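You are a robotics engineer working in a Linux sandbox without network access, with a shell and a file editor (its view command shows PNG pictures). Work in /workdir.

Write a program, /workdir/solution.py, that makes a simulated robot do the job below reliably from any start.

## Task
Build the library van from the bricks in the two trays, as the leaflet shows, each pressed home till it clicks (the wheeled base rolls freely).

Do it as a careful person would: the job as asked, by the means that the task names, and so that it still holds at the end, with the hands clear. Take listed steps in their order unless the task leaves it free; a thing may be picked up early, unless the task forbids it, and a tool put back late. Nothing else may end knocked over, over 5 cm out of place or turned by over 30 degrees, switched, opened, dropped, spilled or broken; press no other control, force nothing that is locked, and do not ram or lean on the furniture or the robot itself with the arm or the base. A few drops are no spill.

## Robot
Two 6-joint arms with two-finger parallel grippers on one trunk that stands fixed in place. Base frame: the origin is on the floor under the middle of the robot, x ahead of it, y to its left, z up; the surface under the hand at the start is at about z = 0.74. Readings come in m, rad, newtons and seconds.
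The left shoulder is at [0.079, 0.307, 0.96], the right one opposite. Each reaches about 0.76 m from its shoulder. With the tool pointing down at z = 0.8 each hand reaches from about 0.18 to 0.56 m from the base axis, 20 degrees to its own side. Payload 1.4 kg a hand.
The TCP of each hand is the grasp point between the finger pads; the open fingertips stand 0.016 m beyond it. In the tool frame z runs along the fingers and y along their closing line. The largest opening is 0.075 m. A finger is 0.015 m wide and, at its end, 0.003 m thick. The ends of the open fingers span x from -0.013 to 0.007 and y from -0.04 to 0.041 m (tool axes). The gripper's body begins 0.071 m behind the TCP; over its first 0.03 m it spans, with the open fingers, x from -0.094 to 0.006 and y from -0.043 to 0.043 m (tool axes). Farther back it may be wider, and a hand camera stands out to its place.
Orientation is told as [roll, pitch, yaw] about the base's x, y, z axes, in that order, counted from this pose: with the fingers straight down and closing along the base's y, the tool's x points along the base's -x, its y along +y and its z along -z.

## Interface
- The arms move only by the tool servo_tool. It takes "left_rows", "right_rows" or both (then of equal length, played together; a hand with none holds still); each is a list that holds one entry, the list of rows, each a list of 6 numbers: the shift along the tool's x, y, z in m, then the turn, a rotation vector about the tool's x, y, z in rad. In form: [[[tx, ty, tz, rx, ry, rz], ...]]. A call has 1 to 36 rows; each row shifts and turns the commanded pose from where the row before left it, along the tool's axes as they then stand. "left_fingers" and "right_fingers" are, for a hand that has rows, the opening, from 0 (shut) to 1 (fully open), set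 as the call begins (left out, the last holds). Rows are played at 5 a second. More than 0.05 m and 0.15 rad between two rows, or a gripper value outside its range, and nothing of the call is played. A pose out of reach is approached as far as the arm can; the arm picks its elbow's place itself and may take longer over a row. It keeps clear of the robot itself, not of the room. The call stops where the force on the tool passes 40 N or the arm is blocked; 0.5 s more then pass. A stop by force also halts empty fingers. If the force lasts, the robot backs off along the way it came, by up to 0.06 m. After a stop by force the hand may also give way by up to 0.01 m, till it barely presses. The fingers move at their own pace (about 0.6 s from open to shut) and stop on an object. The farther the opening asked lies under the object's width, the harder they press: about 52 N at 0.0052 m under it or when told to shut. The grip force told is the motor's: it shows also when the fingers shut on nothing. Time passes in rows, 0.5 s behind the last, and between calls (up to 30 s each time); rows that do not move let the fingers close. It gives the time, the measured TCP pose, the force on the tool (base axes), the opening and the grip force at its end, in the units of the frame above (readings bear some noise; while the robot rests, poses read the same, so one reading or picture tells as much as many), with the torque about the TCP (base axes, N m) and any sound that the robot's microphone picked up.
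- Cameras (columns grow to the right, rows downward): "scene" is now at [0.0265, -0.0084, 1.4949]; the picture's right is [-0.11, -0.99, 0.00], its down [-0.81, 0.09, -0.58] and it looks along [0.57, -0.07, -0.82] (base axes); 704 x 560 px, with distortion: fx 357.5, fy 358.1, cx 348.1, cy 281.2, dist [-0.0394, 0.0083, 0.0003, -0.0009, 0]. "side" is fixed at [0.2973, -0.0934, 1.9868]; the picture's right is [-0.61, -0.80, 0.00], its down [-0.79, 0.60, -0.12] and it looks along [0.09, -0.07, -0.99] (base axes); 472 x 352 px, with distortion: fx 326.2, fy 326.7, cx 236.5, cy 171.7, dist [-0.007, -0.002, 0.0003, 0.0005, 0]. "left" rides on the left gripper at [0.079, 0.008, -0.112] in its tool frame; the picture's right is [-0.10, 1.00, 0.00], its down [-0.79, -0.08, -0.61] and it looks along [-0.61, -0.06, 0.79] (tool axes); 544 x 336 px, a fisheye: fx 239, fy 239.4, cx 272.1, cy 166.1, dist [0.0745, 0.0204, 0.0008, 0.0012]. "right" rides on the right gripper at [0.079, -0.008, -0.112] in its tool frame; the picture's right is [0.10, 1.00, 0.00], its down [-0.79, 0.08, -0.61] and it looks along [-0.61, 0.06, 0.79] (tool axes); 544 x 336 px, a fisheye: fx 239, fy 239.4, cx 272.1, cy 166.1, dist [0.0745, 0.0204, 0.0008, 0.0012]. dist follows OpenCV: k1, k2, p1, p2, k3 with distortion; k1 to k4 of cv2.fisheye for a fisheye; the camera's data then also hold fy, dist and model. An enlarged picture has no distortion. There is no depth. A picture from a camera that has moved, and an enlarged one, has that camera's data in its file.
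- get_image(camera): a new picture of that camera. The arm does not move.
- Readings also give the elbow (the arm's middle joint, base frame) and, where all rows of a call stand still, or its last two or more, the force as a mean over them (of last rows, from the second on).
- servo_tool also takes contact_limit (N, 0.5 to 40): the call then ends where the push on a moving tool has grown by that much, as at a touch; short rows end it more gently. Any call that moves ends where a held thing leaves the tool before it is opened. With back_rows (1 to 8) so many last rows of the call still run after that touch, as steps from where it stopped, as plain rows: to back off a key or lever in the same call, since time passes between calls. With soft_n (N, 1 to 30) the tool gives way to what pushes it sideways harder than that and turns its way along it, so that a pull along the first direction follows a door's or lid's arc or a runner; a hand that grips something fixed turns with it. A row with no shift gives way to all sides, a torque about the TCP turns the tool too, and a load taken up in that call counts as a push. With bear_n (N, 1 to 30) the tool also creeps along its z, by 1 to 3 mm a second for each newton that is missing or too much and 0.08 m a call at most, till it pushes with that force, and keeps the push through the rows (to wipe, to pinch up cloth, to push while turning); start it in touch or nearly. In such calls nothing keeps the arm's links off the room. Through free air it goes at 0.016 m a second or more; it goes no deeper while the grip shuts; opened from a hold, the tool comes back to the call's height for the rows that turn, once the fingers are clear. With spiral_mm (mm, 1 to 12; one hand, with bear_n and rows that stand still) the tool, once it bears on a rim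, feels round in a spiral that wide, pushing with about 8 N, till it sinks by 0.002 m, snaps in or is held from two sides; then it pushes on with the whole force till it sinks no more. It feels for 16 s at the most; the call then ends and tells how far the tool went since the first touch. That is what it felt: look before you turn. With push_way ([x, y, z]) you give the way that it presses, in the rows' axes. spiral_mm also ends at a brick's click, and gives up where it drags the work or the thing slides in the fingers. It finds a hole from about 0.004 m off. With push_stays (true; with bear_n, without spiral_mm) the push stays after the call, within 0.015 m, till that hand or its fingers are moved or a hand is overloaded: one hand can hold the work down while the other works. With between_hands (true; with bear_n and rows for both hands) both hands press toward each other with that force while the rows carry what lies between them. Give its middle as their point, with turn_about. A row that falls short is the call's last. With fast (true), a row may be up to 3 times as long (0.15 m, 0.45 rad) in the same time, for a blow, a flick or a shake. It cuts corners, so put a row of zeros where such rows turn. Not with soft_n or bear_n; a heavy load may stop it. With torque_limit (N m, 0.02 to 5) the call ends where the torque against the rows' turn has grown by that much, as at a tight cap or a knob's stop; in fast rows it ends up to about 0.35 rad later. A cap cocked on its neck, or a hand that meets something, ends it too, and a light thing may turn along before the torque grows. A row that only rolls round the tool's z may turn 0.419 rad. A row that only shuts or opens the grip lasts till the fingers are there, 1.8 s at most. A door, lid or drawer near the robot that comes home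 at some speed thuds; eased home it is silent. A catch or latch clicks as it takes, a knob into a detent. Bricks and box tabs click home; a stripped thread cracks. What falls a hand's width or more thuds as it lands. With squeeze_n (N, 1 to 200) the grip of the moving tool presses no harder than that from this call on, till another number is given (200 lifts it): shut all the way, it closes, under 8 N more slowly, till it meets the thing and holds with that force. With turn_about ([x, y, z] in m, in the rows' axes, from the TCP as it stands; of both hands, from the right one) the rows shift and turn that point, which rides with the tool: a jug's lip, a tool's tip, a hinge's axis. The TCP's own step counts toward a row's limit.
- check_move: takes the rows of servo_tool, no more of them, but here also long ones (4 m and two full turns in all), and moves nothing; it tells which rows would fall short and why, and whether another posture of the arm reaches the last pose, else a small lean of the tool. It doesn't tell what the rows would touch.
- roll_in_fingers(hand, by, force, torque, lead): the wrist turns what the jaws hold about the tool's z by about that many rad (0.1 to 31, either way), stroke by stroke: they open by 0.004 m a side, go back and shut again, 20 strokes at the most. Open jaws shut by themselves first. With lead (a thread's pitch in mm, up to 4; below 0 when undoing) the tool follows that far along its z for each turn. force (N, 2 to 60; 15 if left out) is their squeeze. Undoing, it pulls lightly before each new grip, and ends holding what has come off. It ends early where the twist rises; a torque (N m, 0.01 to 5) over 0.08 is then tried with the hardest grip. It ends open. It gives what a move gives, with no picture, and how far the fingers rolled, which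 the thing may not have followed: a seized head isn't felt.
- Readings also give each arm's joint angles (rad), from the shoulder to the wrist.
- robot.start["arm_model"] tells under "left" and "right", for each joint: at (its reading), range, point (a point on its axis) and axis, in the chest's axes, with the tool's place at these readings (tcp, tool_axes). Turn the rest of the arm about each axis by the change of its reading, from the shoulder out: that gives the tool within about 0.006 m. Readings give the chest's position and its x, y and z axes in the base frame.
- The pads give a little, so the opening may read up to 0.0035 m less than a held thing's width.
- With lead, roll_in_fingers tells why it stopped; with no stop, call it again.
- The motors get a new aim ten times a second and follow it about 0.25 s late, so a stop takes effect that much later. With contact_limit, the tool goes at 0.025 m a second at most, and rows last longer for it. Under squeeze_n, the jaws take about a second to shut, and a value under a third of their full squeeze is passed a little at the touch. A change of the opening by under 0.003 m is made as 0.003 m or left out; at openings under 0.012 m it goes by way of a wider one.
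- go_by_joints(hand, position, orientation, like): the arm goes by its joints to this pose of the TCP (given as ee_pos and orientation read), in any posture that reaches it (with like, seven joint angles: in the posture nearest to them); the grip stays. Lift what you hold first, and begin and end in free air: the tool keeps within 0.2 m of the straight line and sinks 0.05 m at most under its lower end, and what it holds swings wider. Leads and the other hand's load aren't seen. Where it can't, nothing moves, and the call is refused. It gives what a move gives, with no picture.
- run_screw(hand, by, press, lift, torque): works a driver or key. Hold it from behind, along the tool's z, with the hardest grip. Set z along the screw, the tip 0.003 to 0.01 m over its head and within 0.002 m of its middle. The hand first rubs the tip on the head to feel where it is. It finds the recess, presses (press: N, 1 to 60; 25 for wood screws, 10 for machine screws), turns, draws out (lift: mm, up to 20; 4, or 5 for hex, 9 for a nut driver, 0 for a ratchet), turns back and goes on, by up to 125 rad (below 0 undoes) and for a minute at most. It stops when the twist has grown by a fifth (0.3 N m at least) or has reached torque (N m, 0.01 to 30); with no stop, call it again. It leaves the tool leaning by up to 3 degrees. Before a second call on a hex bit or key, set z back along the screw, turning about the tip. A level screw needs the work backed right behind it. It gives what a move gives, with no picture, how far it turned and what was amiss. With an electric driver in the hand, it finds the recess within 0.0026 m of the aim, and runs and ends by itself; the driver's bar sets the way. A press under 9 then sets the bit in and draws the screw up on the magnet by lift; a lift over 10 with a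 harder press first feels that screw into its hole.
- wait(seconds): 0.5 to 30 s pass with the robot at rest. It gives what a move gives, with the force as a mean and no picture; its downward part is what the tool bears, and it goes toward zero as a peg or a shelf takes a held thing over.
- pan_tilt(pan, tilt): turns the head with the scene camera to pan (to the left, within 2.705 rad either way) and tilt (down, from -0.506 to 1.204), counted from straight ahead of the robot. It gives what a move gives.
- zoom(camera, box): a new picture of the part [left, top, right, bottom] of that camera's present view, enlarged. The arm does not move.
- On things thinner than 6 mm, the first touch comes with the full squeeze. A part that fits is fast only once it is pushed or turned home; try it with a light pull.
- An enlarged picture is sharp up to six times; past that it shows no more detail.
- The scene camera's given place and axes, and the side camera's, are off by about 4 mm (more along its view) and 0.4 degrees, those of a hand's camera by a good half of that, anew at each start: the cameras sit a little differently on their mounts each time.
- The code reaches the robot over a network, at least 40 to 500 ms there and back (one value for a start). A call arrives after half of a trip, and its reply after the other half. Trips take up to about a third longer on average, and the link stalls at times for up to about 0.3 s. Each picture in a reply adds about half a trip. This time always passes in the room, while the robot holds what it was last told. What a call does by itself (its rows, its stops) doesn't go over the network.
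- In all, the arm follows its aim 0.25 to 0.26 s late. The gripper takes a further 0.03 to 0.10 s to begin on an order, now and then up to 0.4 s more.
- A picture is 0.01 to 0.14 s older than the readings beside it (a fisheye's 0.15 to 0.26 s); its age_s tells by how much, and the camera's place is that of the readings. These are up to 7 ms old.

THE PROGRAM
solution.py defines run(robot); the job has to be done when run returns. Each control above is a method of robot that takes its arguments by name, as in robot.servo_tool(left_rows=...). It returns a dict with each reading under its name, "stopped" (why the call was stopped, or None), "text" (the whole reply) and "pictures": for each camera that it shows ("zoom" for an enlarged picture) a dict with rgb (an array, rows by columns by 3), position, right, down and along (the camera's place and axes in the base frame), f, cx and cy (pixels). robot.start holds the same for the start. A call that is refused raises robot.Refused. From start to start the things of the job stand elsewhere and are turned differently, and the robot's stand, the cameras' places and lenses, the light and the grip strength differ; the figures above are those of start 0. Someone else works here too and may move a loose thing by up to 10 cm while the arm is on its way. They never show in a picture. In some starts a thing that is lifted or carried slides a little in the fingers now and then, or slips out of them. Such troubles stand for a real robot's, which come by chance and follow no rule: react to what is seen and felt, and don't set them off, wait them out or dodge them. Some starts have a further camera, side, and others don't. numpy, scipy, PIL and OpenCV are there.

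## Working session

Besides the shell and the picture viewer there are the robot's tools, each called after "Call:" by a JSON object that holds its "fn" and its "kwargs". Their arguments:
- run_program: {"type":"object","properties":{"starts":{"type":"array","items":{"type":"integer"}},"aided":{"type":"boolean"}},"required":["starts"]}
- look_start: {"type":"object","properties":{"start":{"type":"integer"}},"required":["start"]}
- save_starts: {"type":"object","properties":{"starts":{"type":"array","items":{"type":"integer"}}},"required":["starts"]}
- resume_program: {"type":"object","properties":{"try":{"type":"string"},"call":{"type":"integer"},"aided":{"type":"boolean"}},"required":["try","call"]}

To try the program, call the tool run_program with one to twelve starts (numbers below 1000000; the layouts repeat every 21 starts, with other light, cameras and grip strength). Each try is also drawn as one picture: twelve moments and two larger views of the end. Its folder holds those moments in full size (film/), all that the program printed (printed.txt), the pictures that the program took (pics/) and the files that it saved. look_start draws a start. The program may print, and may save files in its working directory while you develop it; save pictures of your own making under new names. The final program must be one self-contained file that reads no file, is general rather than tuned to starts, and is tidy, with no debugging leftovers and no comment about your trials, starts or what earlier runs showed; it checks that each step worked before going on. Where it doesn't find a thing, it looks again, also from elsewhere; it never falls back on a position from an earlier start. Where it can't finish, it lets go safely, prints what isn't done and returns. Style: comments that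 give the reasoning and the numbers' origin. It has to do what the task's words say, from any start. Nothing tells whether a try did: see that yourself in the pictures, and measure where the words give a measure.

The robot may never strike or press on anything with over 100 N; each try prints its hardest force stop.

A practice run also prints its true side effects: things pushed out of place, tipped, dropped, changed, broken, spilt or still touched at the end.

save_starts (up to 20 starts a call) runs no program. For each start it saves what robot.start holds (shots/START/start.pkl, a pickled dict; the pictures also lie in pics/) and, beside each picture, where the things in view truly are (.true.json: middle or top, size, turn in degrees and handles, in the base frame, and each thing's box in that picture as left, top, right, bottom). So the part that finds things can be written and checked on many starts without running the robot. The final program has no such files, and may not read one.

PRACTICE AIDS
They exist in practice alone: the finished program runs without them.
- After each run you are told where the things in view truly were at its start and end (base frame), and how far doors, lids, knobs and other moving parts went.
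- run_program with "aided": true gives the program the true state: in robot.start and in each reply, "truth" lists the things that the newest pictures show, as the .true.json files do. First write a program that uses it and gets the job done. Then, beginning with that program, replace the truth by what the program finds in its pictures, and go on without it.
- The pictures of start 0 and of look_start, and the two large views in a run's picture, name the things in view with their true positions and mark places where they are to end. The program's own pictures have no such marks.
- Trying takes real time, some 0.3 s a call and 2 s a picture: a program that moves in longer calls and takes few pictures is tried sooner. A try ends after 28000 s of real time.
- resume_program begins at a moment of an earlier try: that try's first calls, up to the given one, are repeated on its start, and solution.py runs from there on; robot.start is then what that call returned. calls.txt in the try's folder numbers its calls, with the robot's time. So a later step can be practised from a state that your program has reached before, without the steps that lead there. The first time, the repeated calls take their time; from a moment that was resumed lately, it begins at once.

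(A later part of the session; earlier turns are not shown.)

```bash
cd /workdir && cat src/60_work.py src/25_gripper.py
```

```text
# ---------------------------------------------------------------------------
# Handling single parts
# ---------------------------------------------------------------------------

PARKED = np.array([-0.5, -0.1, 1.62, 1.3, 1.57, 0])     # either arm; clear of the head's view
FIRST_LOOK, LAST_LOOK = 0.055, 0.026    # how far behind its grip the tool stands when it looks
WIDEST_LOOK = 0.04                      # a part that is farther from its place is left to the scene camera
FAIR_FIT = 0.42                         # a right model finds about 0.55 of its edges, a mere outline 0.35
ANY_POSE = [0.01] * 3 + [0.1] * 3       # the spread of a fit that is not held to a level
LEAST_ROOM = 2.5 * MM                   # beside a finger: the arm stops within about 1.5 mm


class Bench:
    """The table with what is on it, and the two hands that work there."""

    def __init__(self, robot):
        self.robot = robot
        self.sounds = []                        # a brick clicks as it latches, and pops if it comes loose again
        self.hands = [Hand(robot, name, self.sounds) for name in ("left", "right")]
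        self.failures = []                      # grips gone wrong: the hand, and the tool's poses as planned and tried
        self.dropped = set()                    # names of the parts that have slipped out of a hand
        self.vanished = None                    # the part that a close look has just failed to find
        self.furniture, self.van, self.parts, self.mounted = None, None, [], []

    def obstacles(self, *ignored, loose=True):
        solids = self.furniture.solids
        for part in self.parts:
            if part not in ignored and (loose or part is self.van):
                solids += (part.shape.solids if part is self.van else part.shape.box).moved(part.frame)
        return Obstacles(solids)

    @staticmethod
    def raised(hand, joints, height):
        """Joint angles that hold the tool as these do, but at least that high and, if need be, nearer."""
        tool = hand.tool_at(joints)
        inward = (hand.link.points[0] - tool[:3, 3]) * (1, 1, 0)
        tool = shift(z=max(0, TABLE + height - tool[2, 3])) @ tool
        lifted = hand.joints_for(np.array([shift(*inward * share) @ tool for share in np.arange(0, 0.5, 0.03)]))
        reached = hand.link.slack(lifted) > 0.01
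        return lifted[reached.argmax()] if reached.any() else joints - (0, 2 * height, 0, 0, 0, 0)

    @staticmethod
    def way_room(hand, path, openings, obstacles):
        room, load = np.inf, box_points(hand.held.shape.box.hulls[0], 0.008) if hand.held else None
        for joints in path:
            tool = hand.tool_at(joints)
            room = min(room, tool[2, 3] - FINGERTIP - TABLE, *(obstacles.room(tool, opening) for opening in openings))
            if hand.held:
                points = apply(tool @ hand.hold, load)
                room = min(room, obstacles.distance(points).min(), points[:, 2].min() - TABLE)
        return room

    def travel(self, hand, goal, fingers=None):
        """Go to these joint angles by the lowest of a few ways that keeps clear."""
        for other in self.hands:
            if other is not hand and np.abs(goal - PARKED).max() > 0.05:
                self.park(other)
        start, obstacles = hand.joints, self.obstacles(hand.held)
        openings = {round(opening, 3) for opening in (hand.opening, fingers) if opening is not None}
        enough = min(0.018, 0.8 * self.way_room(hand, [start, goal], openings, obstacles))
        routes = [[]] + [[self.raised(hand, start, height), self.raised(hand, goal, height)]
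                         for height in (0.09, 0.12, 0.16, 0.2)]
        routes.append([routes[-1][0], np.r_[(start[0] + goal[0]) / 2, PARKED[1:5], (start[5] + goal[5]) / 2],
                       routes[-1][1]])
        ways = []
        for stations in routes:
            path = joint_path(start, *stations, goal)
            fine = np.linspace(np.array([start] + path[:-1]), np.array(path), 3)[1:].reshape(-1, 6)
            ways.append((self.way_room(hand, fine, openings, obstacles), path))
            if ways[-1][0] >= enough:
                break
        room, path = max(ways, key=lambda way: way[0])
        note("travel", hand=hand.name, route=len(ways), room=room * 1e3)
        hand.follow(path, fingers)

    def park(self, hand):
        if np.abs(hand.joints - PARKED).max() > 0.05:
            if self.furniture is None:
                hand.follow(joint_path(hand.joints, PARKED))
            else:
                self.travel(hand, PARKED)

    def screens(self, hand, target):
        """All that may hide the target from the hand's camera."""
        solids = hand.finger_screens()
        for part in self.parts:
            if part not in (target, hand.held) and np.linalg.norm(part.middle - target.middle) < 0.13:
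                solids += part.shape.bodies.moved(part.frame)
        if hand.held not in (None, target):
            solids += hand.held.shape.solids.moved(hand.tool @ hand.hold)
        return solids

    def locate(self, hand, part, reach):
        """Find a part near its last place in a close-up, and note where it is."""
        rough = len(hand.sightings) < 2     # the hand's errors are still unknown
        reach = max(reach, 0.025 * rough)
        picture = hand.look(apply(part.frame, part.shape.corners), reach)
        screens = self.screens(hand, part)
        spread = ANY_POSE if rough or part.perched or part.leaning else lying_spread(0.005, 0.005, 0.02, 0.1)
        fit = fit_near(picture, part.shape, part.frame, reach, spread, screens)
        if part is self.van or reach > 8 * MM:      # the van may have rolled at any time
            fit = in_right_row(picture, part.shape, fit, spread, screens)
        if part is not self.van and reach > 8 * MM and (fit.score < FAIR_FIT or str(part) in self.dropped):
            fit = self.second_thoughts(picture, part, fit, spread, screens)
        note("locate", hand=hand.name, part=str(part), score=fit.score, miss=inverse(part.frame) @ fit.frame,
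             picture=picture, shapes=[(part.shape, fit.frame)], screens=screens, keep=(part.colour, part.kind, part.frame, reach, rough, screens.hulls, len(self.mounted)))
        if fit.score < (0.2 if part is self.van else 0.25) or not self.has_colour(picture, part, fit, screens):
            if reach < WIDEST_LOOK:
                part.seen_as = None
                self.locate(hand, part, WIDEST_LOOK)
                return
            if part is not self.van:
                self.parts.remove(part)
                self.vanished = part
            raise Trouble(f"the {part} is not where it was")
        if np.abs(fit.frame - part.frame)[:3, :3].max() > 0.3:
            part.frame, part.seen_as = fit.frame, None
            raise Rethink(f"the {part} lies otherwise than was thought")
        if part.perched or str(part) in self.dropped and Part(part.colour, part.kind, fit.frame).leaning:
            part.frame = fit.frame      # only what lies flat can teach the hand
            return
        moved = np.linalg.norm((fit.frame - part.frame)[:2, 3]) > (0.03 if rough else 0.012)
        if part.seen_as is None or moved:
            vagueness = (0.03 if moved else 5 * MM,) * 2 + (1.0,)
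            part.seen_as = (self.furniture.settled(part.shape, part.frame), vagueness, object())
        part.frame = hand.learn(fit.frame, part is self.van, *part.seen_as)

    def second_thoughts(self, picture, part, fit, spread, screens):
        """This fit, or a clearly better one with the part turned or on another side.

        Another side is unlikely unless the part has fallen.
        """
        tilted = part.perched or part.leaning or str(part) in self.dropped and fit.score < FAIR_FIT
        frames = [part.shape.upside_down(fit.frame)] + [
            other.frame for other in self.matches_in(picture, part, part.middle, part.bottom, screens, tilted)[:3]]
        others = [refine(picture, part.shape, frame, ANY_POSE if tilted else spread, 1.2 * MM, screens)
                  for frame in frames]

        def credit(other):
            likely = part.shape.rest_at(other.frame) == part.rest or str(part) in self.dropped
            return evidence_of(other) * (1 if other is fit else 0.9 if likely else 0.5)

        return max([fit] + [other for other in others if other.score > 0.33], key=credit)

    @staticmethod
    def colour_in(picture, colour):
        return colour_mask(colour, *hue_saturation_value(picture.smooth, np.percentile(picture.smooth, 80)), True)

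    def has_colour(self, picture, part, fit, screens):
        """Whether what lies there has the part's colour; the one-by-two bricks differ in nothing else.

        Glare can whiten a whole face, so where the shape fits well it is enough that no other colour shows more.
        """
        if part is self.van:
            return True
        inside, hidden = silhouette(picture, part.shape.bodies.moved(fit.frame)), silhouette(picture, screens)

        def shown(colour):
            return (inside & ~hidden & self.colour_in(picture, colour)).sum()

        return (shown(part.colour) + (inside & hidden).sum() > inside.sum() / 3
                or fit.score > FAIR_FIT and part.colour == max(HUES, key=shown))

    def matches_in(self, picture, part, point, height, screens, tilted=True):
        """How the part may lie, on any side and perhaps tilted, near a point on that level; the likeliest first."""
        pixel, models = picture.project(np.r_[point[:2], height + 0.01])[0], part.on_each_side()
        if tilted:
            picture.level_spread = (5 * MM, 0.1)
            tilts = [spin(*axis * angle * DEG) for axis in np.eye(2) for angle in (-38, -19, 19, 38)]
            models += [Part(part.colour, part.kind, tilt @ model.frame) for model in models for tilt in tilts]
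        matches = matches_near(picture, self.colour_in(picture, part.colour), models,
                               pixel, 0.025, lambda _: height, screens)
        return sorted((match for match in matches if not match.overlaps(self.van)), key=lambda match: -match.evidence)

    @staticmethod
    def opening_for(tool, width, obstacles):
        """The opening that leaves the fingers most room on both sides, and that room."""
        best = (-1, 0)
        for gap in (7 * MM, 4.5 * MM, 3 * MM):
            opening = min(FULL_OPENING, width + 2 * gap)
            room = obstacles.room(tool, opening)
            if room > 0:
                room = min(room, *(obstacles.room(tool @ shift(z=-back), opening) for back in (0.02, 0.045)))
            best = max(best, (min(room, (opening - width) / 2), opening))
            if room > gap:
                break
        return best[::-1]

    def pick(self, hand, part, grip):
        note("PICK", hand=hand.name, part=str(part), cost=grip.cost, reach=float(hand.link.reach(part.middle)))
        tools = [part.frame @ grip.tool]
        self.failures.append((hand, tools))     # until it has worked
        self.travel(hand, hand.joints_for(tools[0] @ shift(z=-FIRST_LOOK)), FULL_OPENING)
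        self.locate(hand, part, 0.015)
        tools.append(part.frame @ grip.tool)
        opening, room = self.opening_for(tools[1], grip.width, self.obstacles(part))
        if room < LEAST_ROOM - MM or hand.slack(tools[1]) < 0.03:
            raise Rethink(f"the {part} has to be taken in another way")
        for attempt in range(6):
            tool = part.frame @ grip.tool
            hand.poise(tool @ shift(z=-LAST_LOOK), tool, opening)
            self.locate(hand, part, 5 * MM)
            miss = twist_of(inverse(part.frame @ grip.tool) @ hand.tool)
            note("  above", miss=pose_of(miss), room=room * 1e3)
            if np.abs(miss[:2]).max() < (1.2 + 0.3 * attempt) * MM:
                break
        # Down along the tool, with the joints that have no part in that left alone.
        tool = part.frame @ grip.tool
        low = apply(tool, (0, 0, FINGERTIP))[2] < part.bottom + 3 * MM
        hand.glide(hand.tool @ shift(z=MM * low - miss[2]), step=0.006, free=not low)
        for attempt in range(4):
            miss = (inverse(tool) @ hand.tool)[:3, 3]
            note("  at grip", miss=inverse(tool) @ hand.tool, force=hand.force)
            if (np.abs(miss) < np.array([3, 4, 2.5]) * MM + 0.7 * attempt * MM).all():
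                break
            if miss[2] < -6 * MM and np.linalg.norm(hand.force) > 10:
                raise Trouble(f"the fingers have met something on their way to the {part}")
            hand.glide(tool, step=0.002, free=not low)
        else:
            raise Trouble(f"the {hand.name} hand does not get to the {part}")
        hand.set_fingers(0)
        note("  shut", miss=inverse(tool) @ hand.tool, force=hand.force, opening=hand.opening)
        width = np.ptp(part.shape.bodies.hulls[0], axis=0)[np.abs(grip.tool[:3, 1]).argmax()]
        if not width - 6 * MM < hand.opening < grip.width + 6 * MM:
            raise Trouble(f"the fingers have not shut on the {part}")
        hold, part.seen_as = inverse(hand.tool) @ part.frame, None
        hand.held, hand.hold, hand.taken_at = part, squared(hold, part.shape), hand.tool
        up = shift(z=0.03) @ hand.tool
        hand.glide(up if hand.slack(up) > 0.01 else hand.tool @ shift(z=-0.04))
        self.check_hold(hand, hold)
        self.failures.pop()

    @staticmethod
    def fit_held(hand, picture, screens, *other_holds):
        """Search for the part in the fingers. Between the pads it can only slide and tip."""
        shape, tool = hand.held.shape, hand.tool
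        middle = apply(hand.hold, shape.middle)
        sight = unit((middle - hand.mount[:3, 3]) * (1, 0, 1))
        tipped = [shift(*middle + sight * depth * MM) @ spin(y=tip * DEG) @ shift(*-middle) @ hand.hold
                  for depth in (-10, -5, 0, 5, 10) for tip in (-20, -10, 0, 10, 20)]
        # Seen from the side, a brick looks much the same when it is tipped, so what is expected counts for more.
        guesses = [(1.15, tool @ hold) for hold in (hand.hold, *other_holds)] + [
            (1, match) for _, match in search(picture, shape, list(tool @ tipped), 0.012, screens, lying=False)[:4]]
        spread = [0.004] * 3 + [0.06] * 3
        _, fit = max(((weight, refine(picture, shape, guess, spread, 3 * MM, screens)) for weight, guess in guesses),
                     key=lambda pair: pair[0] * pair[1].score * pair[1].count)
        return refine(picture, shape, fit.frame, spread, 1.2 * MM, screens)

    def check_hold(self, hand, *other_holds):
        """See how the part sits in the fingers."""
        part = hand.held
        part.frame = hand.tool @ hand.hold
        picture, screens = hand.look(apply(part.frame, part.shape.corners), 8 * MM), self.screens(hand, part)
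        fit = self.fit_held(hand, picture, screens, *other_holds)
        note("hold", score=fit.score, miss=inverse(hand.tool @ hand.hold) @ fit.frame, picture=picture, opening=hand.opening,
             shapes=[(part.shape, fit.frame)], screens=screens, hold=hand.hold, keep=(part.kind, hand.tool))
        if fit.score < 0.2:
            raise Trouble(f"the {part} does not sit in the fingers as it should")
        hand.hold, hand.hold_score = inverse(hand.tool) @ fit.frame, fit.score

    def landing(self, hand, frame, planned):
        """The tool's pose that gives the held part that pose, though it may have slid or tipped since the plan
        was made. Without room for that, the part is set down as it hangs."""
        shape, tool = hand.held.shape, frame @ inverse(hand.hold)
        if hand.slack(tool) > 0.02 and self.obstacles(hand.held).room(tool, hand.opening) > MM:
            return tool
        return shape.set_on(apply(frame, shape.corners)[:, 2].min(), planned @ hand.hold) @ inverse(hand.hold)

    def put_down(self, hand, frame, planned):
        part, tool = hand.held, self.landing(hand, frame, planned)
        note("PUT", hand=hand.name, part=str(part), at=frame)
        above = shift(z=0.025) @ tool
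        self.travel(hand, hand.joints_for(above if hand.slack(above) > 0 else tool @ shift(z=-0.035)))
        with contextlib.suppress(Trouble):      # what can't be made out is set down by feel
            self.check_hold(hand)
        tool = self.landing(hand, frame, planned)
        # The aim lies 3 mm under the surface, as the height is only known that well.
        hand.glide(shift(z=-3 * MM) @ tool, step=0.005, free=False)
        note("  down", miss=inverse(tool) @ hand.tool, force=hand.force)
        part.frame = self.furniture.settled(part.shape, hand.tool @ hand.hold)
        self.let_go(hand, self.opening_for(hand.tool, hand.opening, self.obstacles(part))[0])
        self.locate(hand, part, 9 * MM)

    @staticmethod
    def let_go(hand, opening):
        hand.held = None
        hand.set_fingers(opening)
        hand.glide(hand.tool @ shift(z=-0.045))

# ---------------------------------------------------------------------------
# The gripper, in the tool's axes
# ---------------------------------------------------------------------------

FULL_OPENING = 0.075
NOTHING_HELD = 8 * MM       # half the width of the narrowest part
FINGERTIP = 16 * MM
# Sections of a finger in mm: distance behind its tip, thickness, and how far it
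# reaches along -x. It ends at x = 6 on the camera's side. Measured with the
# other hand's camera.
FINGER = np.array([(0, 3, 7), (15, 5.5, 21), (28, 10, 33), (55, 26, 58), (87, 26, 88)]) * MM
FINGER_FRONT = 6 * MM
HOUSING = [box_corners((-0.094, -0.052, -0.10), (0.008, 0.052, -0.071)),
           box_corners((-0.078, -0.034, -0.20), (-0.01, 0.034, -0.10)),
           box_corners((-0.01, -0.014, -0.128), (0.07, 0.014, -0.112)),     # the camera's stalk
           box_corners((0.066, -0.026, -0.138), (0.104, 0.026, -0.102))]    # the camera


def finger_sections(opening, side):
    """Four corners for each section: inner front, outer front, outer back, inner back."""
    return np.array([[(x, side * (opening / 2 + y), FINGERTIP - behind)
                      for x, y in ((FINGER_FRONT, 0), (FINGER_FRONT, thick), (-back, thick), (-back, 0))]
                     for behind, thick, back in FINGER])


def make_fingers(opening):
    hulls, edges = [], []
    for side in (-1, 1):
        sections = finger_sections(opening, side)
        hulls += [np.vstack(pair) for pair in zip(sections, sections[1:])]
        edges += [line(a[corner], b[corner]) for a, b in zip(sections[:2], sections[1:]) for corner in (1, 3)]
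        edges += [line(sections[0, 0], sections[0, corner]) for corner in (1, 3)]
    return Shape(hulls, edges)
```

```bash
cd /workdir && cat dev/gom.py dev/go.py dev/n.sh; cat dev/spy.py | head -120; cat src/90_run.py
```

```text
import sys; sys.path.insert(0,'/workdir/dev')
import spy
# usage: gom.py more try:call ...   one stub for several resumes after a trouble; picks by the start's time
more=int(sys.argv[1]); table=[]
for a in sys.argv[2:]:
    t,c=a.split(':'); c=int(c); L=spy.load(f'/workdir/runs/{t}')
    times=[]
    for r in L[:c+1]:
        r=r[2] if isinstance(r,tuple) else r.get('reply',r)
        if isinstance(r,dict) and 'time' in r: times.append(r['time'])
    table.append((times[-1],t,c))
print(table)
open('/workdir/solution.py','w').write(f'''import os;os.environ["OMP_NUM_THREADS"]=os.environ["OPENBLAS_NUM_THREADS"]="1"
import sys; sys.path.insert(0,'/workdir/dev')
from lib import *
from spy import Spy
def run(robot):
    cv2.setNumThreads(1)
    _,t,c=min({table!r},key=lambda e:abs(e[0]-robot.start['time']))
    robot=Spy(robot);SPY[0]=robot
    job=restore(robot,f'/workdir/runs/{{t}}/ck/{{c:04d}}.pkl',int(t.split('start')[1]));STOP_AFTER[0]=len(job.mounted)+{more}
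    try:
        job.recover();job.survey();job.work()
    except Enough: pass
''')
import sys
# usage: go.py stop_after [try call start]
stop=sys.argv[1]
body="Job(robot)" if len(sys.argv)<3 else f"restore(robot,'/workdir/runs/{sys.argv[2]}/ck/{int(sys.argv[3]):04d}.pkl',{sys.argv[2].split('start')[1]})"
open('/workdir/solution.py','w').write(f'''import os;os.environ["OMP_NUM_THREADS"]=os.environ["OPENBLAS_NUM_THREADS"]="1"
import sys; sys.path.insert(0,'/workdir/dev')
from lib import *
from spy import Spy
def run(robot):
    cv2.setNumThreads(1)
    robot=Spy(robot);SPY[0]=robot;STOP_AFTER[0]={stop}
    try: {body}.work()
    except Enough: pass
''')
#!/bin/bash
awk -v a=$2 -v b=$3 '$1>=a && $1<=b' /workdir/runs/$1/notes.txt | sed 's/scores=/s=/; s/promise=/p=/; s/hand=//; s/part=//' | grep -v ' ck real' | cut -c1-${4:-150}
"""dev only: logs every call and reply"""
import pickle,time,numpy as np
class Spy:
    def __init__(s,robot):
        s._r=robot;s.start=robot.start;s.Refused=robot.Refused;s.log=[];s._f=open('log.pkl','ab');s.n=0
        s._put(('start',{},s._strip(robot.start)))
    def _strip(s,r):
        o={k:v for k,v in r.items() if k!='pictures'}
        o['pictures']={c:{k:v for k,v in p.items() if k!='rgb'} for c,p in r.get('pictures',{}).items()}
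        return o
    def _put(s,x): pickle.dump(x,s._f);s._f.flush()
    def note(s,tag,**k): s._put(('note',tag,k))
    def __getattr__(s,name):
        f=getattr(s._r,name)
        def g(**k):
            s.n+=1
            r=f(**k);s.last=r;s._put((name,k,s._strip(r)));return r
        return g
def load(d):
    o=[]
    with open(d+'/log.pkl','rb') as f:
        while 1:
            try:o.append(pickle.load(f))
            except EOFError:return o


# ---------------------------------------------------------------------------
# The job
# ---------------------------------------------------------------------------

class Job(Builder):
    """Follows the leaflet, and starts over from what it sees whenever a step goes wrong."""

    def __init__(self, robot):
        super().__init__(robot)
        self.searched = False       # whether the hands have looked for what the last survey did not find

    def open_slots(self):
        """What is still to be mounted, in order: from the rear, and from the builder's side.

        So each part has its neighbours on one side or in one corner only. What stands
        behind the rear axle comes last, as pressing on it needs studs of the same height ahead.
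        """
        side = 0 if self.builder is None else apply(inverse(self.van.frame), self.builder.link.points[0])[1]
        return [slot for step in LEAFLET
                for slot in sorted(step, key=lambda slot: (slot.u <= -3, slot.u, -side * slot.v))
                if slot not in self.mounted]

    def missing(self):
        """Models of the parts that are still needed and have not been found."""
        counts = collections.Counter((slot.colour, slot.kind) for slot in self.open_slots())
        counts.subtract((part.colour, part.kind) for part in self.parts)
        return [Part(*name) for name in counts.elements()]

    def parts_for(self, slot):
        return [part for part in self.parts if (part.colour, part.kind) == (slot.colour, slot.kind)]

    def survey(self):
        """Find the van and all loose parts with the scene camera."""
        for hand in self.hands:
            self.park(hand)
        self.hands[0].read(self.robot.pan_tilt(pan=0, tilt=1.0))
        if self.furniture is None:
            self.furniture = Furniture(self.robot.get_image(camera="scene")["pictures"]["scene"])
        tiles = [self.robot.zoom(camera="scene", box=[x, y, x + 190, y + 151])["pictures"]["zoom"]
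                 for x in (20, 180, 340, 500) for y in (150, 270)]
        gone, self.vanished, self.searched = self.vanished, None, False

        def credible(part):
            # What the head sees where a hand has just found nothing is left for the hands to search for.
            return str(part) != str(gone) or np.linalg.norm(part.middle - gone.middle) > 0.015

        view = Overview(Picture(stitch(tiles, self.furniture.work_space())), self.furniture, credible=credible)
        vans = view.find([Part("black", "base", shape=self.van and self.van.shape)])
        if not vans:
            raise Trouble("the van is not to be seen")
        # What lies on the van can't be told from it in this view.
        self.van, self.parts = vans[0], vans + [part for part in self.parts if part.perched and part is not self.van]
        self.parts += view.find(self.missing())
        note("SURVEY", missing=[str(p) for p in self.missing()], lying=[str(p) for p in self.parts if p.rest],
             picture=view.picture, shapes=[(part.shape, part.frame) for part in self.parts])

    def look_from_above(self, hand, spot, best_yaw=180):
        """Hold the camera 0.3 m over a spot; at a yaw of 180 it is on the far side, where the head does not see."""
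        views = [(yaw, pose(pointing(yaw * DEG, tilt * DEG), (*spot, TABLE)) @ shift(x=-0.03, z=-0.2))
                 for yaw in range(0, 360, 30) for tilt in (0, 25, -25)]
        _, tool = max(views, key=lambda view: min(hand.slack(view[1]), 0.15) - abs(view[0] - best_yaw) / 3000)
        self.travel(hand, hand.joints_for(tool), FULL_OPENING)

    def scan(self, hand, spot):
        """Add the missing parts that the hand's camera shows clearly and whole around a spot."""
        picture, fingers = hand.look(np.array([(*spot, TABLE)]), 0.2), hand.finger_screens()

        def credible(part):
            # A tray's pale corner can pass for a white part, but with much less evidence than a real one.
            corners = apply(part.frame, part.shape.box.hulls[0])
            return (part.evidence > (35 if part.colour == "white" else 20)
                    and picture.holds(picture.project(corners)[0], 10).all()
                    and not fingers.hide(corners, picture.eye).any())

        self.parts += Overview(picture, self.furniture, self.parts, credible).find(self.missing())
        note("SEARCH", missing=[str(p) for p in self.missing()], picture=picture, evidence=[round(p.evidence) for p in self.parts[-4:]],
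             shapes=[(part.shape, part.frame) for part in self.parts])

    def seek_on_van(self, hand):
        """Add the dropped parts that have come to lie on the van.

        In any one picture the van's own studs can pass for a part, so a find has to hold from three sides.
        """
        van, views = self.van, []
        for yaw in (60, 300, 180):
            self.look_from_above(hand, van.middle[:2], yaw)
            self.locate(hand, van, 0.025)
            views.append((hand.look(apply(van.frame, van.shape.corners), 0.015), van.frame, hand.finger_screens()))
            note("VIEW", picture=views[-1][0], keep=(views[-1][0].rgb, views[-1][0].f, views[-1][0].centre, van.frame, [_SLOTS.index(s) for s in self.mounted], hand.tool, hand.opening, [(p.colour, p.kind) for p in self.missing()]))
        levels = np.unique(van.shape.studs[:, 2].round(4)) + van.frame[2, 3] + TOUCH / 2

        def agreement(part, place):
            scores = []
            for picture, frame, fingers in views:
                fit = refine(picture, part.shape, frame @ place, [2 * MM] * 3 + [0.03] * 3, 2 * MM, fingers)
                scores.append(fit.score * self.has_colour(picture, part, fit, fingers))
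            return min(scores)

        for part in (part for part in self.missing() if str(part) in self.dropped):
            places = [inverse(frame) @ match.frame
                      for (picture, frame, fingers), u, level in itertools.product(views, (-3, 0, 3), levels)
                      for match in self.matches_in(picture, part, apply(frame, (u * PITCH, 0, 0)), level, fingers)[:8]]
            places += [part.shape.upside_down(place) for place in places]
            best = max(places, key=functools.partial(agreement, part), default=None)
            note("SEEK", part=str(part), best=best, agreement=sorted([round(float(agreement(part, p)), 2) for p in places])[::-1][:8],
                 picture=views[-1][0], shapes=[(part.shape, van.frame @ best)] if places else [])
            if places and agreement(part, best) > 0.38:
                part.frame = van.frame @ best
                self.parts.append(part)

    def search_table(self):
        """Look for what is missing with the hands' cameras: on and around the van first, then all over the table."""
        self.searched = True
        for hand in sorted(self.hands, key=lambda hand: hand is not self.builder):
            self.seek_on_van(hand)      # which also shows the hand where it is
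            side = np.sign(hand.link.points[0, 1])
            spots = [self.van.middle[:2] + (0.05, y) for y in (-0.06, 0.06)]
            for spot in spots + [(x, side * y) for y in (0.07, 0.22, 0.37, 0.52) for x in (0.32, 0.43, 0.54, 0.65)]:
                if not self.missing():
                    return
                self.look_from_above(hand, spot)
                self.scan(hand, spot)

    def recover(self):
        """Get the hands empty and clear of the table."""
        for hand in self.hands:
            part = hand.held
            if part and hand.opening > NOTHING_HELD:
                hand.glide(shift(z=0.03) @ hand.tool)
                self.set_aside(hand)
            elif part:
                part.frame = hand.tool @ hand.hold
                self.let_go(hand, 0.03)
                if part is not self.van:
                    self.parts.remove(part)
                    self.dropped.add(str(part))
                    if np.linalg.norm((part.middle - self.van.middle)[:2]) < 0.1:
                        self.seek_on_van(hand)
            elif hand.tool[2, 3] < TABLE + 0.2:
                self.let_go(hand, hand.opening + 0.01)

    def listen(self):
        """A part under strain can pop out of its latch some 15 s later, so the last ones get time for that."""
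        self.park(self.builder)
        self.builder.read(self.robot.wait(seconds=30))
        return self.unlatched() <= 0

    def step(self):
        """The next move; True once there is nothing more to do."""
        if self.builder is None:
            for hand in self.hands:
                if not hand.find_own_fingers():     # the table is a better background than the room
                    self.look_from_above(hand, (0.45, hand.link.points[0, 1]))
                    hand.find_own_fingers()
            self.choose_site()
        if self.prepare_site():
            return False
        if self.sounds or self.unlatched():
            self.latch()
            return False
        if not self.open_slots():
            return self.listen()
        if self.missing() and not self.searched:
            self.search_table()
            return False
        slot = self.open_slots()[0]
        if not self.parts_for(slot):
            raise Trouble(f"no {slot.colour} {slot.kind} is to be seen")
        self.advance(slot, self.parts_for(slot))
        return False

    def work(self):
        troubles, moves, known, done = 0, 0, self.van is not None, False
        while not done and troubles < 9 and moves < (36 if self.open_slots() else 6):
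            checkpoint(self)
            mounted, moves = len(self.mounted), moves + 1
            try:
                if not known:
                    self.recover()
                    self.survey()
                    known = True
                done = self.step()
            except Exception as trouble:    # also a refused call, or a fit that breaks down on a poor picture
                note("TROUBLE", what=str(trouble) if isinstance(trouble, Trouble) else __import__("traceback").format_exc())
                print(f"Starting the step anew: {trouble}.")
                if not isinstance(trouble, Rethink) or any(hand.held for hand in self.hands):
                    troubles, known = troubles + 1, False
            if len(self.mounted) > mounted:
                troubles = moves = 0
        self.finish()

    def finish(self):
        """Leave the hands empty and clear, and tell what is not done."""
        for _ in range(3):
                self.recover()
                for hand in self.hands:
                    self.park(hand)
                break
        for slot in self.open_slots():
            print(f"Not done: the {slot} is not mounted.")
        if self.unlatched() + self.loose > 0:
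            print(f"Not done: {self.unlatched() + self.loose} of the mounted parts have not clicked.")


def run(robot):
    Job(robot).work()
```

```bash
cd /workdir && cat src/30_vision.py; ls runs | tr '\n' ' '; ls runs/043_start129 | head; df -h /workdir | tail -1; nproc
```

```text
# ---------------------------------------------------------------------------
# Fitting a model to a picture
# ---------------------------------------------------------------------------

class Picture:
    """An enlarged (so undistorted) picture, with the camera's pose in the base frame."""

    def __init__(self, data, camera=None):
        self.rgb = np.asarray(data["rgb"])
        self.f, self.centre = data["f"], np.array([data["cx"], data["cy"]])
        self.size = np.array(self.rgb.shape[1::-1])
        self.camera = camera_pose(data) if camera is None else camera
        # How well a level's height and tilt are known in it: a hand's camera is less sure of its place.
        self.level_spread = (0.5 * MM, 0.005) if camera is None else (5 * MM, 0.02)
        self.smooth = cv2.GaussianBlur(self.rgb.astype(np.float32), (0, 0), 1.0)
        self.slopes = [cv2.Sobel(self.smooth, cv2.CV_32F, 1 - axis, axis, scale=1 / 8) for axis in (0, 1)]
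        # What counts as a faint edge: well above the grain, and less where it is dark.
        grain = np.median(np.abs(self.slopes[0][::3, ::3]))
        light = cv2.blur(self.smooth.mean(2), (7, 7))
        self.faint = (1.0 + 4 * grain) * (0.35 + light / 220)
        self.fields = {}

    @property
    def eye(self):
        return self.camera[:3, 3]

    def cut_out(self, cut):
        """The part [rows, columns] as a picture of its own."""
        other = copy.copy(self)
        other.rgb, other.smooth, other.faint = self.rgb[cut], self.smooth[cut], self.faint[cut]
        other.slopes, other.fields = [slope[cut] for slope in self.slopes], {}
        other.centre = self.centre - (cut[1].start, cut[0].start)
        other.size = np.array(other.rgb.shape[1::-1])
        return other

    def project(self, points):
        """Pixels and depths of base-frame points."""
        local = apply(inverse(self.camera), points)
        depth = np.maximum(local[..., 2:], 1e-3)
        return self.f * local[..., :2] / depth + self.centre, depth[..., 0]

    def on_level(self, pixels, height):
        """Where the rays of these pixels meet a level plane."""
        pixels = np.asarray(pixels, float)
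        rays = np.concatenate([(pixels - self.centre) / self.f, np.ones_like(pixels[..., :1])], -1)
        rays = rays @ self.camera[:3, :3].T
        return self.eye + rays * (height - self.eye[2]) / rays[..., 2:]

    def holds(self, pixels, margin=2):
        return ((pixels > margin) & (pixels < self.size - 1 - margin)).all(-1)

    def scale_at(self, point):
        """Pixels per metre there."""
        return self.f / self.project(point)[1]

    def sample(self, image, pixels):
        pixels = np.asarray(pixels, np.float32)
        grid = pixels.reshape(len(pixels), -1, 2)
        found = cv2.remap(image, grid, None, cv2.INTER_LINEAR, borderMode=cv2.BORDER_REPLICATE)
        return found.reshape(pixels.shape[:-1] + image.shape[2:])

    def edges_across(self, pixels, normals, reach):
        """Offsets and weights (0 to 1) of all edges that cross each short search line."""
        steps = np.arange(-reach - 1, reach + 2)
        spots = pixels[:, None] + steps[:, None] * normals[:, None]
        gx, gy = (self.sample(slope, spots) for slope in self.slopes)
        nx, ny = normals[:, 0, None, None], normals[:, 1, None, None]
        across = np.sqrt(((gx * nx + gy * ny) ** 2).mean(2))
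        along = np.sqrt(((gx * ny - gy * nx) ** 2).mean(2))
        before, here, after = across[:, :-2], across[:, 1:-1], across[:, 2:]
        peak = (here > before) & (here >= after)
        offsets = steps[1:-1] + np.where(peak, 0.5 * (before - after) / (before - 2 * here + after - 1e-9), 0)
        faint = self.sample(self.faint, spots[:, 1:-1])
        clear = np.maximum(here - 1.5 * along[:, 1:-1], 0) ** 2
        return offsets, peak * clear / (here ** 2 + faint ** 2)

    def direction_field(self, shrink):
        """Edge direction (doubled angle) times certainty, at a coarser scale."""
        if shrink not in self.fields:
            small = cv2.resize(self.smooth, None, fx=1 / shrink, fy=1 / shrink, interpolation=cv2.INTER_AREA)
            faint = cv2.resize(self.faint, small.shape[1::-1], interpolation=cv2.INTER_AREA)
            gx, gy = (cv2.Sobel(small, cv2.CV_32F, 1 - axis, axis, scale=1 / 8) for axis in (0, 1))
            xx, yy, xy = (gx * gx).mean(2), (gy * gy).mean(2), (gx * gy).mean(2)
            norm = xx + yy + (faint * (1 + 0.5 * shrink)) ** 2
            self.fields[shrink] = np.dstack([(xx - yy) / norm, 2 * xy / norm])
        return self.fields[shrink]


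def camera_pose(data):
    return axes_pose([data[axis] for axis in ("right", "down", "along")], data["position"])


def visible_edges(picture, shape, frame, screens=None):
    """The model's edge points that neither it nor the screens (base frame) hide."""
    edges = shape.seen_from(apply(inverse(frame), picture.eye))
    if screens is not None:
        edges = edges[~screens.hide(apply(frame, edges[:, :3]), picture.eye, grow=0.7 * MM)]
    return edges


def trace(picture, edges, frame):
    """Pixels of edge points and the edges' normals in the picture."""
    pixels = picture.project(apply(frame, edges[:, :3]))[0]
    tangents = picture.project(apply(frame, edges[:, :3] + 1e-4 * edges[:, 3:]))[0] - pixels
    tangents /= np.linalg.norm(tangents, axis=1)[:, None] + 1e-12
    return pixels, tangents[:, ::-1] * (1, -1)


def search(picture, shape, guesses, reach, screens=None, cell=0.9 * MM, lying=True):
    """Slide each guess over the picture; give (score, pose) of its best match, best first.

    A match scores the agreement of the edges' directions, which averages to
    nothing over clutter. The pose is moved along the level it is lying on, or
    else square to the line of sight.
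    """
    scale = picture.scale_at(apply(guesses[0], shape.middle))
    if picture.f / scale < 0.03:    # at or behind the camera
        return []
    shrink = max(1, round(scale * cell))
    span = int(reach * scale / shrink) + 1
    field = cv2.copyMakeBorder(picture.direction_field(shrink), *[2 * span] * 4, cv2.BORDER_CONSTANT)
    windows = np.lib.stride_tricks.sliding_window_view(field, (2 * span + 1, 2 * span + 1), (0, 1))
    matches = []
    for guess in guesses:
        pixels, normals = trace(picture, visible_edges(picture, shape, guess, screens), guess)
        cells = np.rint((pixels + 0.5) / shrink - 0.5).astype(int) + span
        # One point to a cell, or a face seen edge-on would outweigh the rest; and 400 are enough.
        chosen = np.sort(np.unique(cells @ (1, 1j), return_index=True)[1])
        chosen = chosen[np.linspace(0, len(chosen) - 1, min(len(chosen), 400)).astype(int)]
        cells, normals = cells[chosen], normals[chosen]
        inside = ((cells >= 0) & (cells < windows.shape[1::-1])).all(1)
        if inside.sum() < 12:
            continue
        nx, ny = normals[inside].T
        wanted = np.stack([nx * nx - ny * ny, 2 * nx * ny], 1).astype(np.float32)
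        scores = np.tensordot(wanted, windows[cells[inside, 1], cells[inside, 0]], 2) / len(cells)
        row, column = np.unravel_index(scores.argmax(), scores.shape)
        middle = apply(guess, shape.middle)
        pixel = picture.project(middle)[0] + (np.array([column, row]) - span) * shrink
        ray = picture.camera[:3, :3] @ np.r_[(pixel - picture.centre) / picture.f, 1]
        normal = np.array([0, 0, 1]) if lying else ray
        spot = picture.eye + ray * ((middle - picture.eye) @ normal) / (ray @ normal)
        matches.append((float(scores.max()), pose(position=spot - middle) @ guess))
    return sorted(matches, key=lambda match: -match[0])


class Fit:
    """A fitted pose, the share of the model's edge points found there, and how many there are."""

    def __init__(self, frame, score=0.0, count=0):
        self.frame, self.score, self.count = frame, score, count


def lying_spread(sideways, height, tilt, yaw):
    """The spread, for refine, of something that lies on a level."""
    return [sideways, sideways, height, tilt, tilt, yaw]


def refine(picture, shape, guess, spread, reach=2 * MM, screens=None, prior=None):
    """Pull the model's edges onto the picture's.

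    spread: how far the pose may be from the prior (default: the guess), as three
    shifts and three turns in the base's axes. Every edge near a model point
    pulls on it, inside a window that narrows step by step.
    """
    frame, prior = guess, guess if prior is None else prior
    per_spread = np.kron(np.eye(2), prior[:3, :3]) / np.array(spread)[:, None]
    stiffness = per_spread.T @ per_spread
    scale = picture.scale_at(apply(guess, shape.middle))
    widest = np.clip(reach * scale, 2, 60)
    for stage, window in enumerate((widest, max(2.0, widest / 2), 2.0)):
        if stage != 1:
            edges = visible_edges(picture, shape, frame, screens)
        pixels, normals = trace(picture, edges, frame)
        inside = picture.holds(pixels)
        if inside.sum() < 12:
            return Fit(guess)
        points, pixels, normals = edges[inside, :3], pixels[inside], normals[inside]
        offsets, weights = picture.edges_across(pixels, normals, int(window) + 2)
        # How each point moves along its normal when the pose changes.
        local = inverse(picture.camera) @ frame
        x, y, z = apply(local, points).T
        nx, ny = normals.T
        pull = np.stack([nx, ny, -(nx * x + ny * y) / z], 1) * (picture.f / z)[:, None] @ local[:3, :3]
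        rates = np.hstack([pull, np.cross(points, pull)])
        away, change = twist_of(inverse(prior) @ frame), np.zeros(6)
        for width in np.geomspace(window / 2, max(0.8, window / 5), 7):
            near = weights * np.exp(-0.5 * ((offsets - (rates @ change)[:, None]) / width) ** 2)
            total = near.sum(1)
            targets = (near * offsets).sum(1) / (total + 1e-9)
            # Neighbouring points err alike, so each counts as thrice as vague as the window.
            trust = total / (total + 0.3) / (3 * width) ** 2
            normal = rates.T @ (rates * trust[:, None]) + stiffness
            change = np.linalg.solve(normal, rates.T @ (trust * targets) - stiffness @ away)
        frame = frame @ pose_of(change)
    # Points that fall together in the picture, as those of a face seen edge-on do, count as one.
    shares = 1 / cKDTree(pixels).query_ball_point(pixels, MM * scale, return_length=True)
    return Fit(frame, float(np.average(near.max(1), weights=shares)), shares.sum())


def evidence_of(fit, filled=1.0, coloured=False):
    """Edges found count for a model and edges missed against it, so a small part does not
    win by fitting a piece of a large one. It also counts how far its colour fills it."""
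    return fit.count * ((fit.score + 0.1 * coloured) * min(1.0, filled / 0.8) - 0.2)


def fit_near(picture, shape, frame, reach, spread, screens):
    """The best fit within reach of that pose."""
    # Sliding a guess over the picture keeps its size, so there are guesses at several distances.
    sight = unit(apply(frame, shape.middle) - picture.eye)
    depth, wide, guesses = reach * np.linalg.norm(sight[:2]) + 2 * MM, reach > 8 * MM, [frame]
    yaws = (-8, -4, 0, 4, 8) if wide else (0,)
    for far in (0, -0.4, 0.4, -0.8, 0.8) if wide else (0, -0.7, 0.7):
        yawed = [shift(*sight * depth * far) @ turned(frame, yaw * DEG) for yaw in yaws]
        guesses += [match for _, match in search(picture, shape, yawed, reach, screens, lying=False)[:1]]
    fit = max((refine(picture, shape, guess, spread, 3 * MM, screens) for guess in guesses), key=lambda fit: fit.score)
    return refine(picture, shape, fit.frame, spread, 1.2 * MM, screens)


def in_right_row(picture, shape, fit, spread, screens):
    """Studs repeat, so a fair fit can be whole rows off. This moves it to the best row."""
    rows, columns = np.minimum(np.rint(shape.high[:2] / PITCH - 0.1), (3, 1))
    steps = [(x, 0) for x in range(-3, 4) if 0 < abs(x) <= rows] + [(0, y) for y in (-1, 1) if columns]
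    while steps:
        other = max((refine(picture, shape, fit.frame @ shift(x * PITCH, y * PITCH), spread, 2 * MM, screens)
                     for x, y in steps), key=evidence_of)
        if evidence_of(other) < 1.1 * max(evidence_of(fit), 0) + 5:
            break
        fit = refine(picture, shape, other.frame, spread, 1.2 * MM, screens)
    return fit
002_start0 003_start0 004_start1 004_start4 005_start0 005_start1 005_start3 005_start5 005_start6 005_start8 006_start0 007_start0 007_start5 007_start7 008_start5 009_start5 010_start13 010_start9 011_start9 012_start9 013_start9 014_start9 015_start9 016_start9 017_start9 018_start0 019_start0 019_start21 020_start0 021_start0 022_start1 023_start1 023_start2 023_start3 023_start5 024_start3 025_start3 025_start7 026_start3 027_start3 028_start25 028_start31 028_start32 028_start33 028_start35 028_start36 028_start37 028_start38 028_start39 028_start40 029_start27 029_start29 029_start42 029_start44 029_start52 029_start53 029_start54 029_start56 029_start58 029_start61 030_start29 031_start64 031_start65 031_start66 031_start67 031_start68 031_start69 031_start71 031_start73 031_start75 031_start77 032_start101 032_start102 032_start103 032_start84 032_start89 032_start90 032_start91 032_start93 032_start94 032_start96 032_start97 032_start99 033_start106 033_start107 033_start108 033_start109 033_start113 033_start115 033_start116 033_start119 033_start121 033_start122 033_start123 033_start124 034_start108 035_start127 035_start128 035_start129 035_start130 035_start134 035_start136 035_start137 035_start140 035_start142 035_start143 035_start144 035_start145 036_start0 036_start1 036_start13 036_start2 036_start4 036_start7 037_start144 038_start144 039_start144 040_start144 041_start144 042_start144 043_start127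 043_start128 043_start129 043_start130 043_start134 043_start136 043_start137 043_start140 043_start142 043_start143 044_start130 045_start143 046_start136 047_start137 048_start143 049_start143 050_start143 051_start143 052_start131 052_start132 052_start133 052_start135 052_start138 052_start139 052_start141 052_start147 052_start150 052_start155 052_start157 052_start166 053_start148 053_start149 053_start151 053_start158 053_start160 053_start161 053_start163 053_start164 053_start165 053_start20 053_start41 053_start62 calls.txt
ck
film.png
fits
keep.pkl
log.pkl
notes.txt
printed.txt
solution.py
/dev/vda        252G   13G   69G  16% /
2
```

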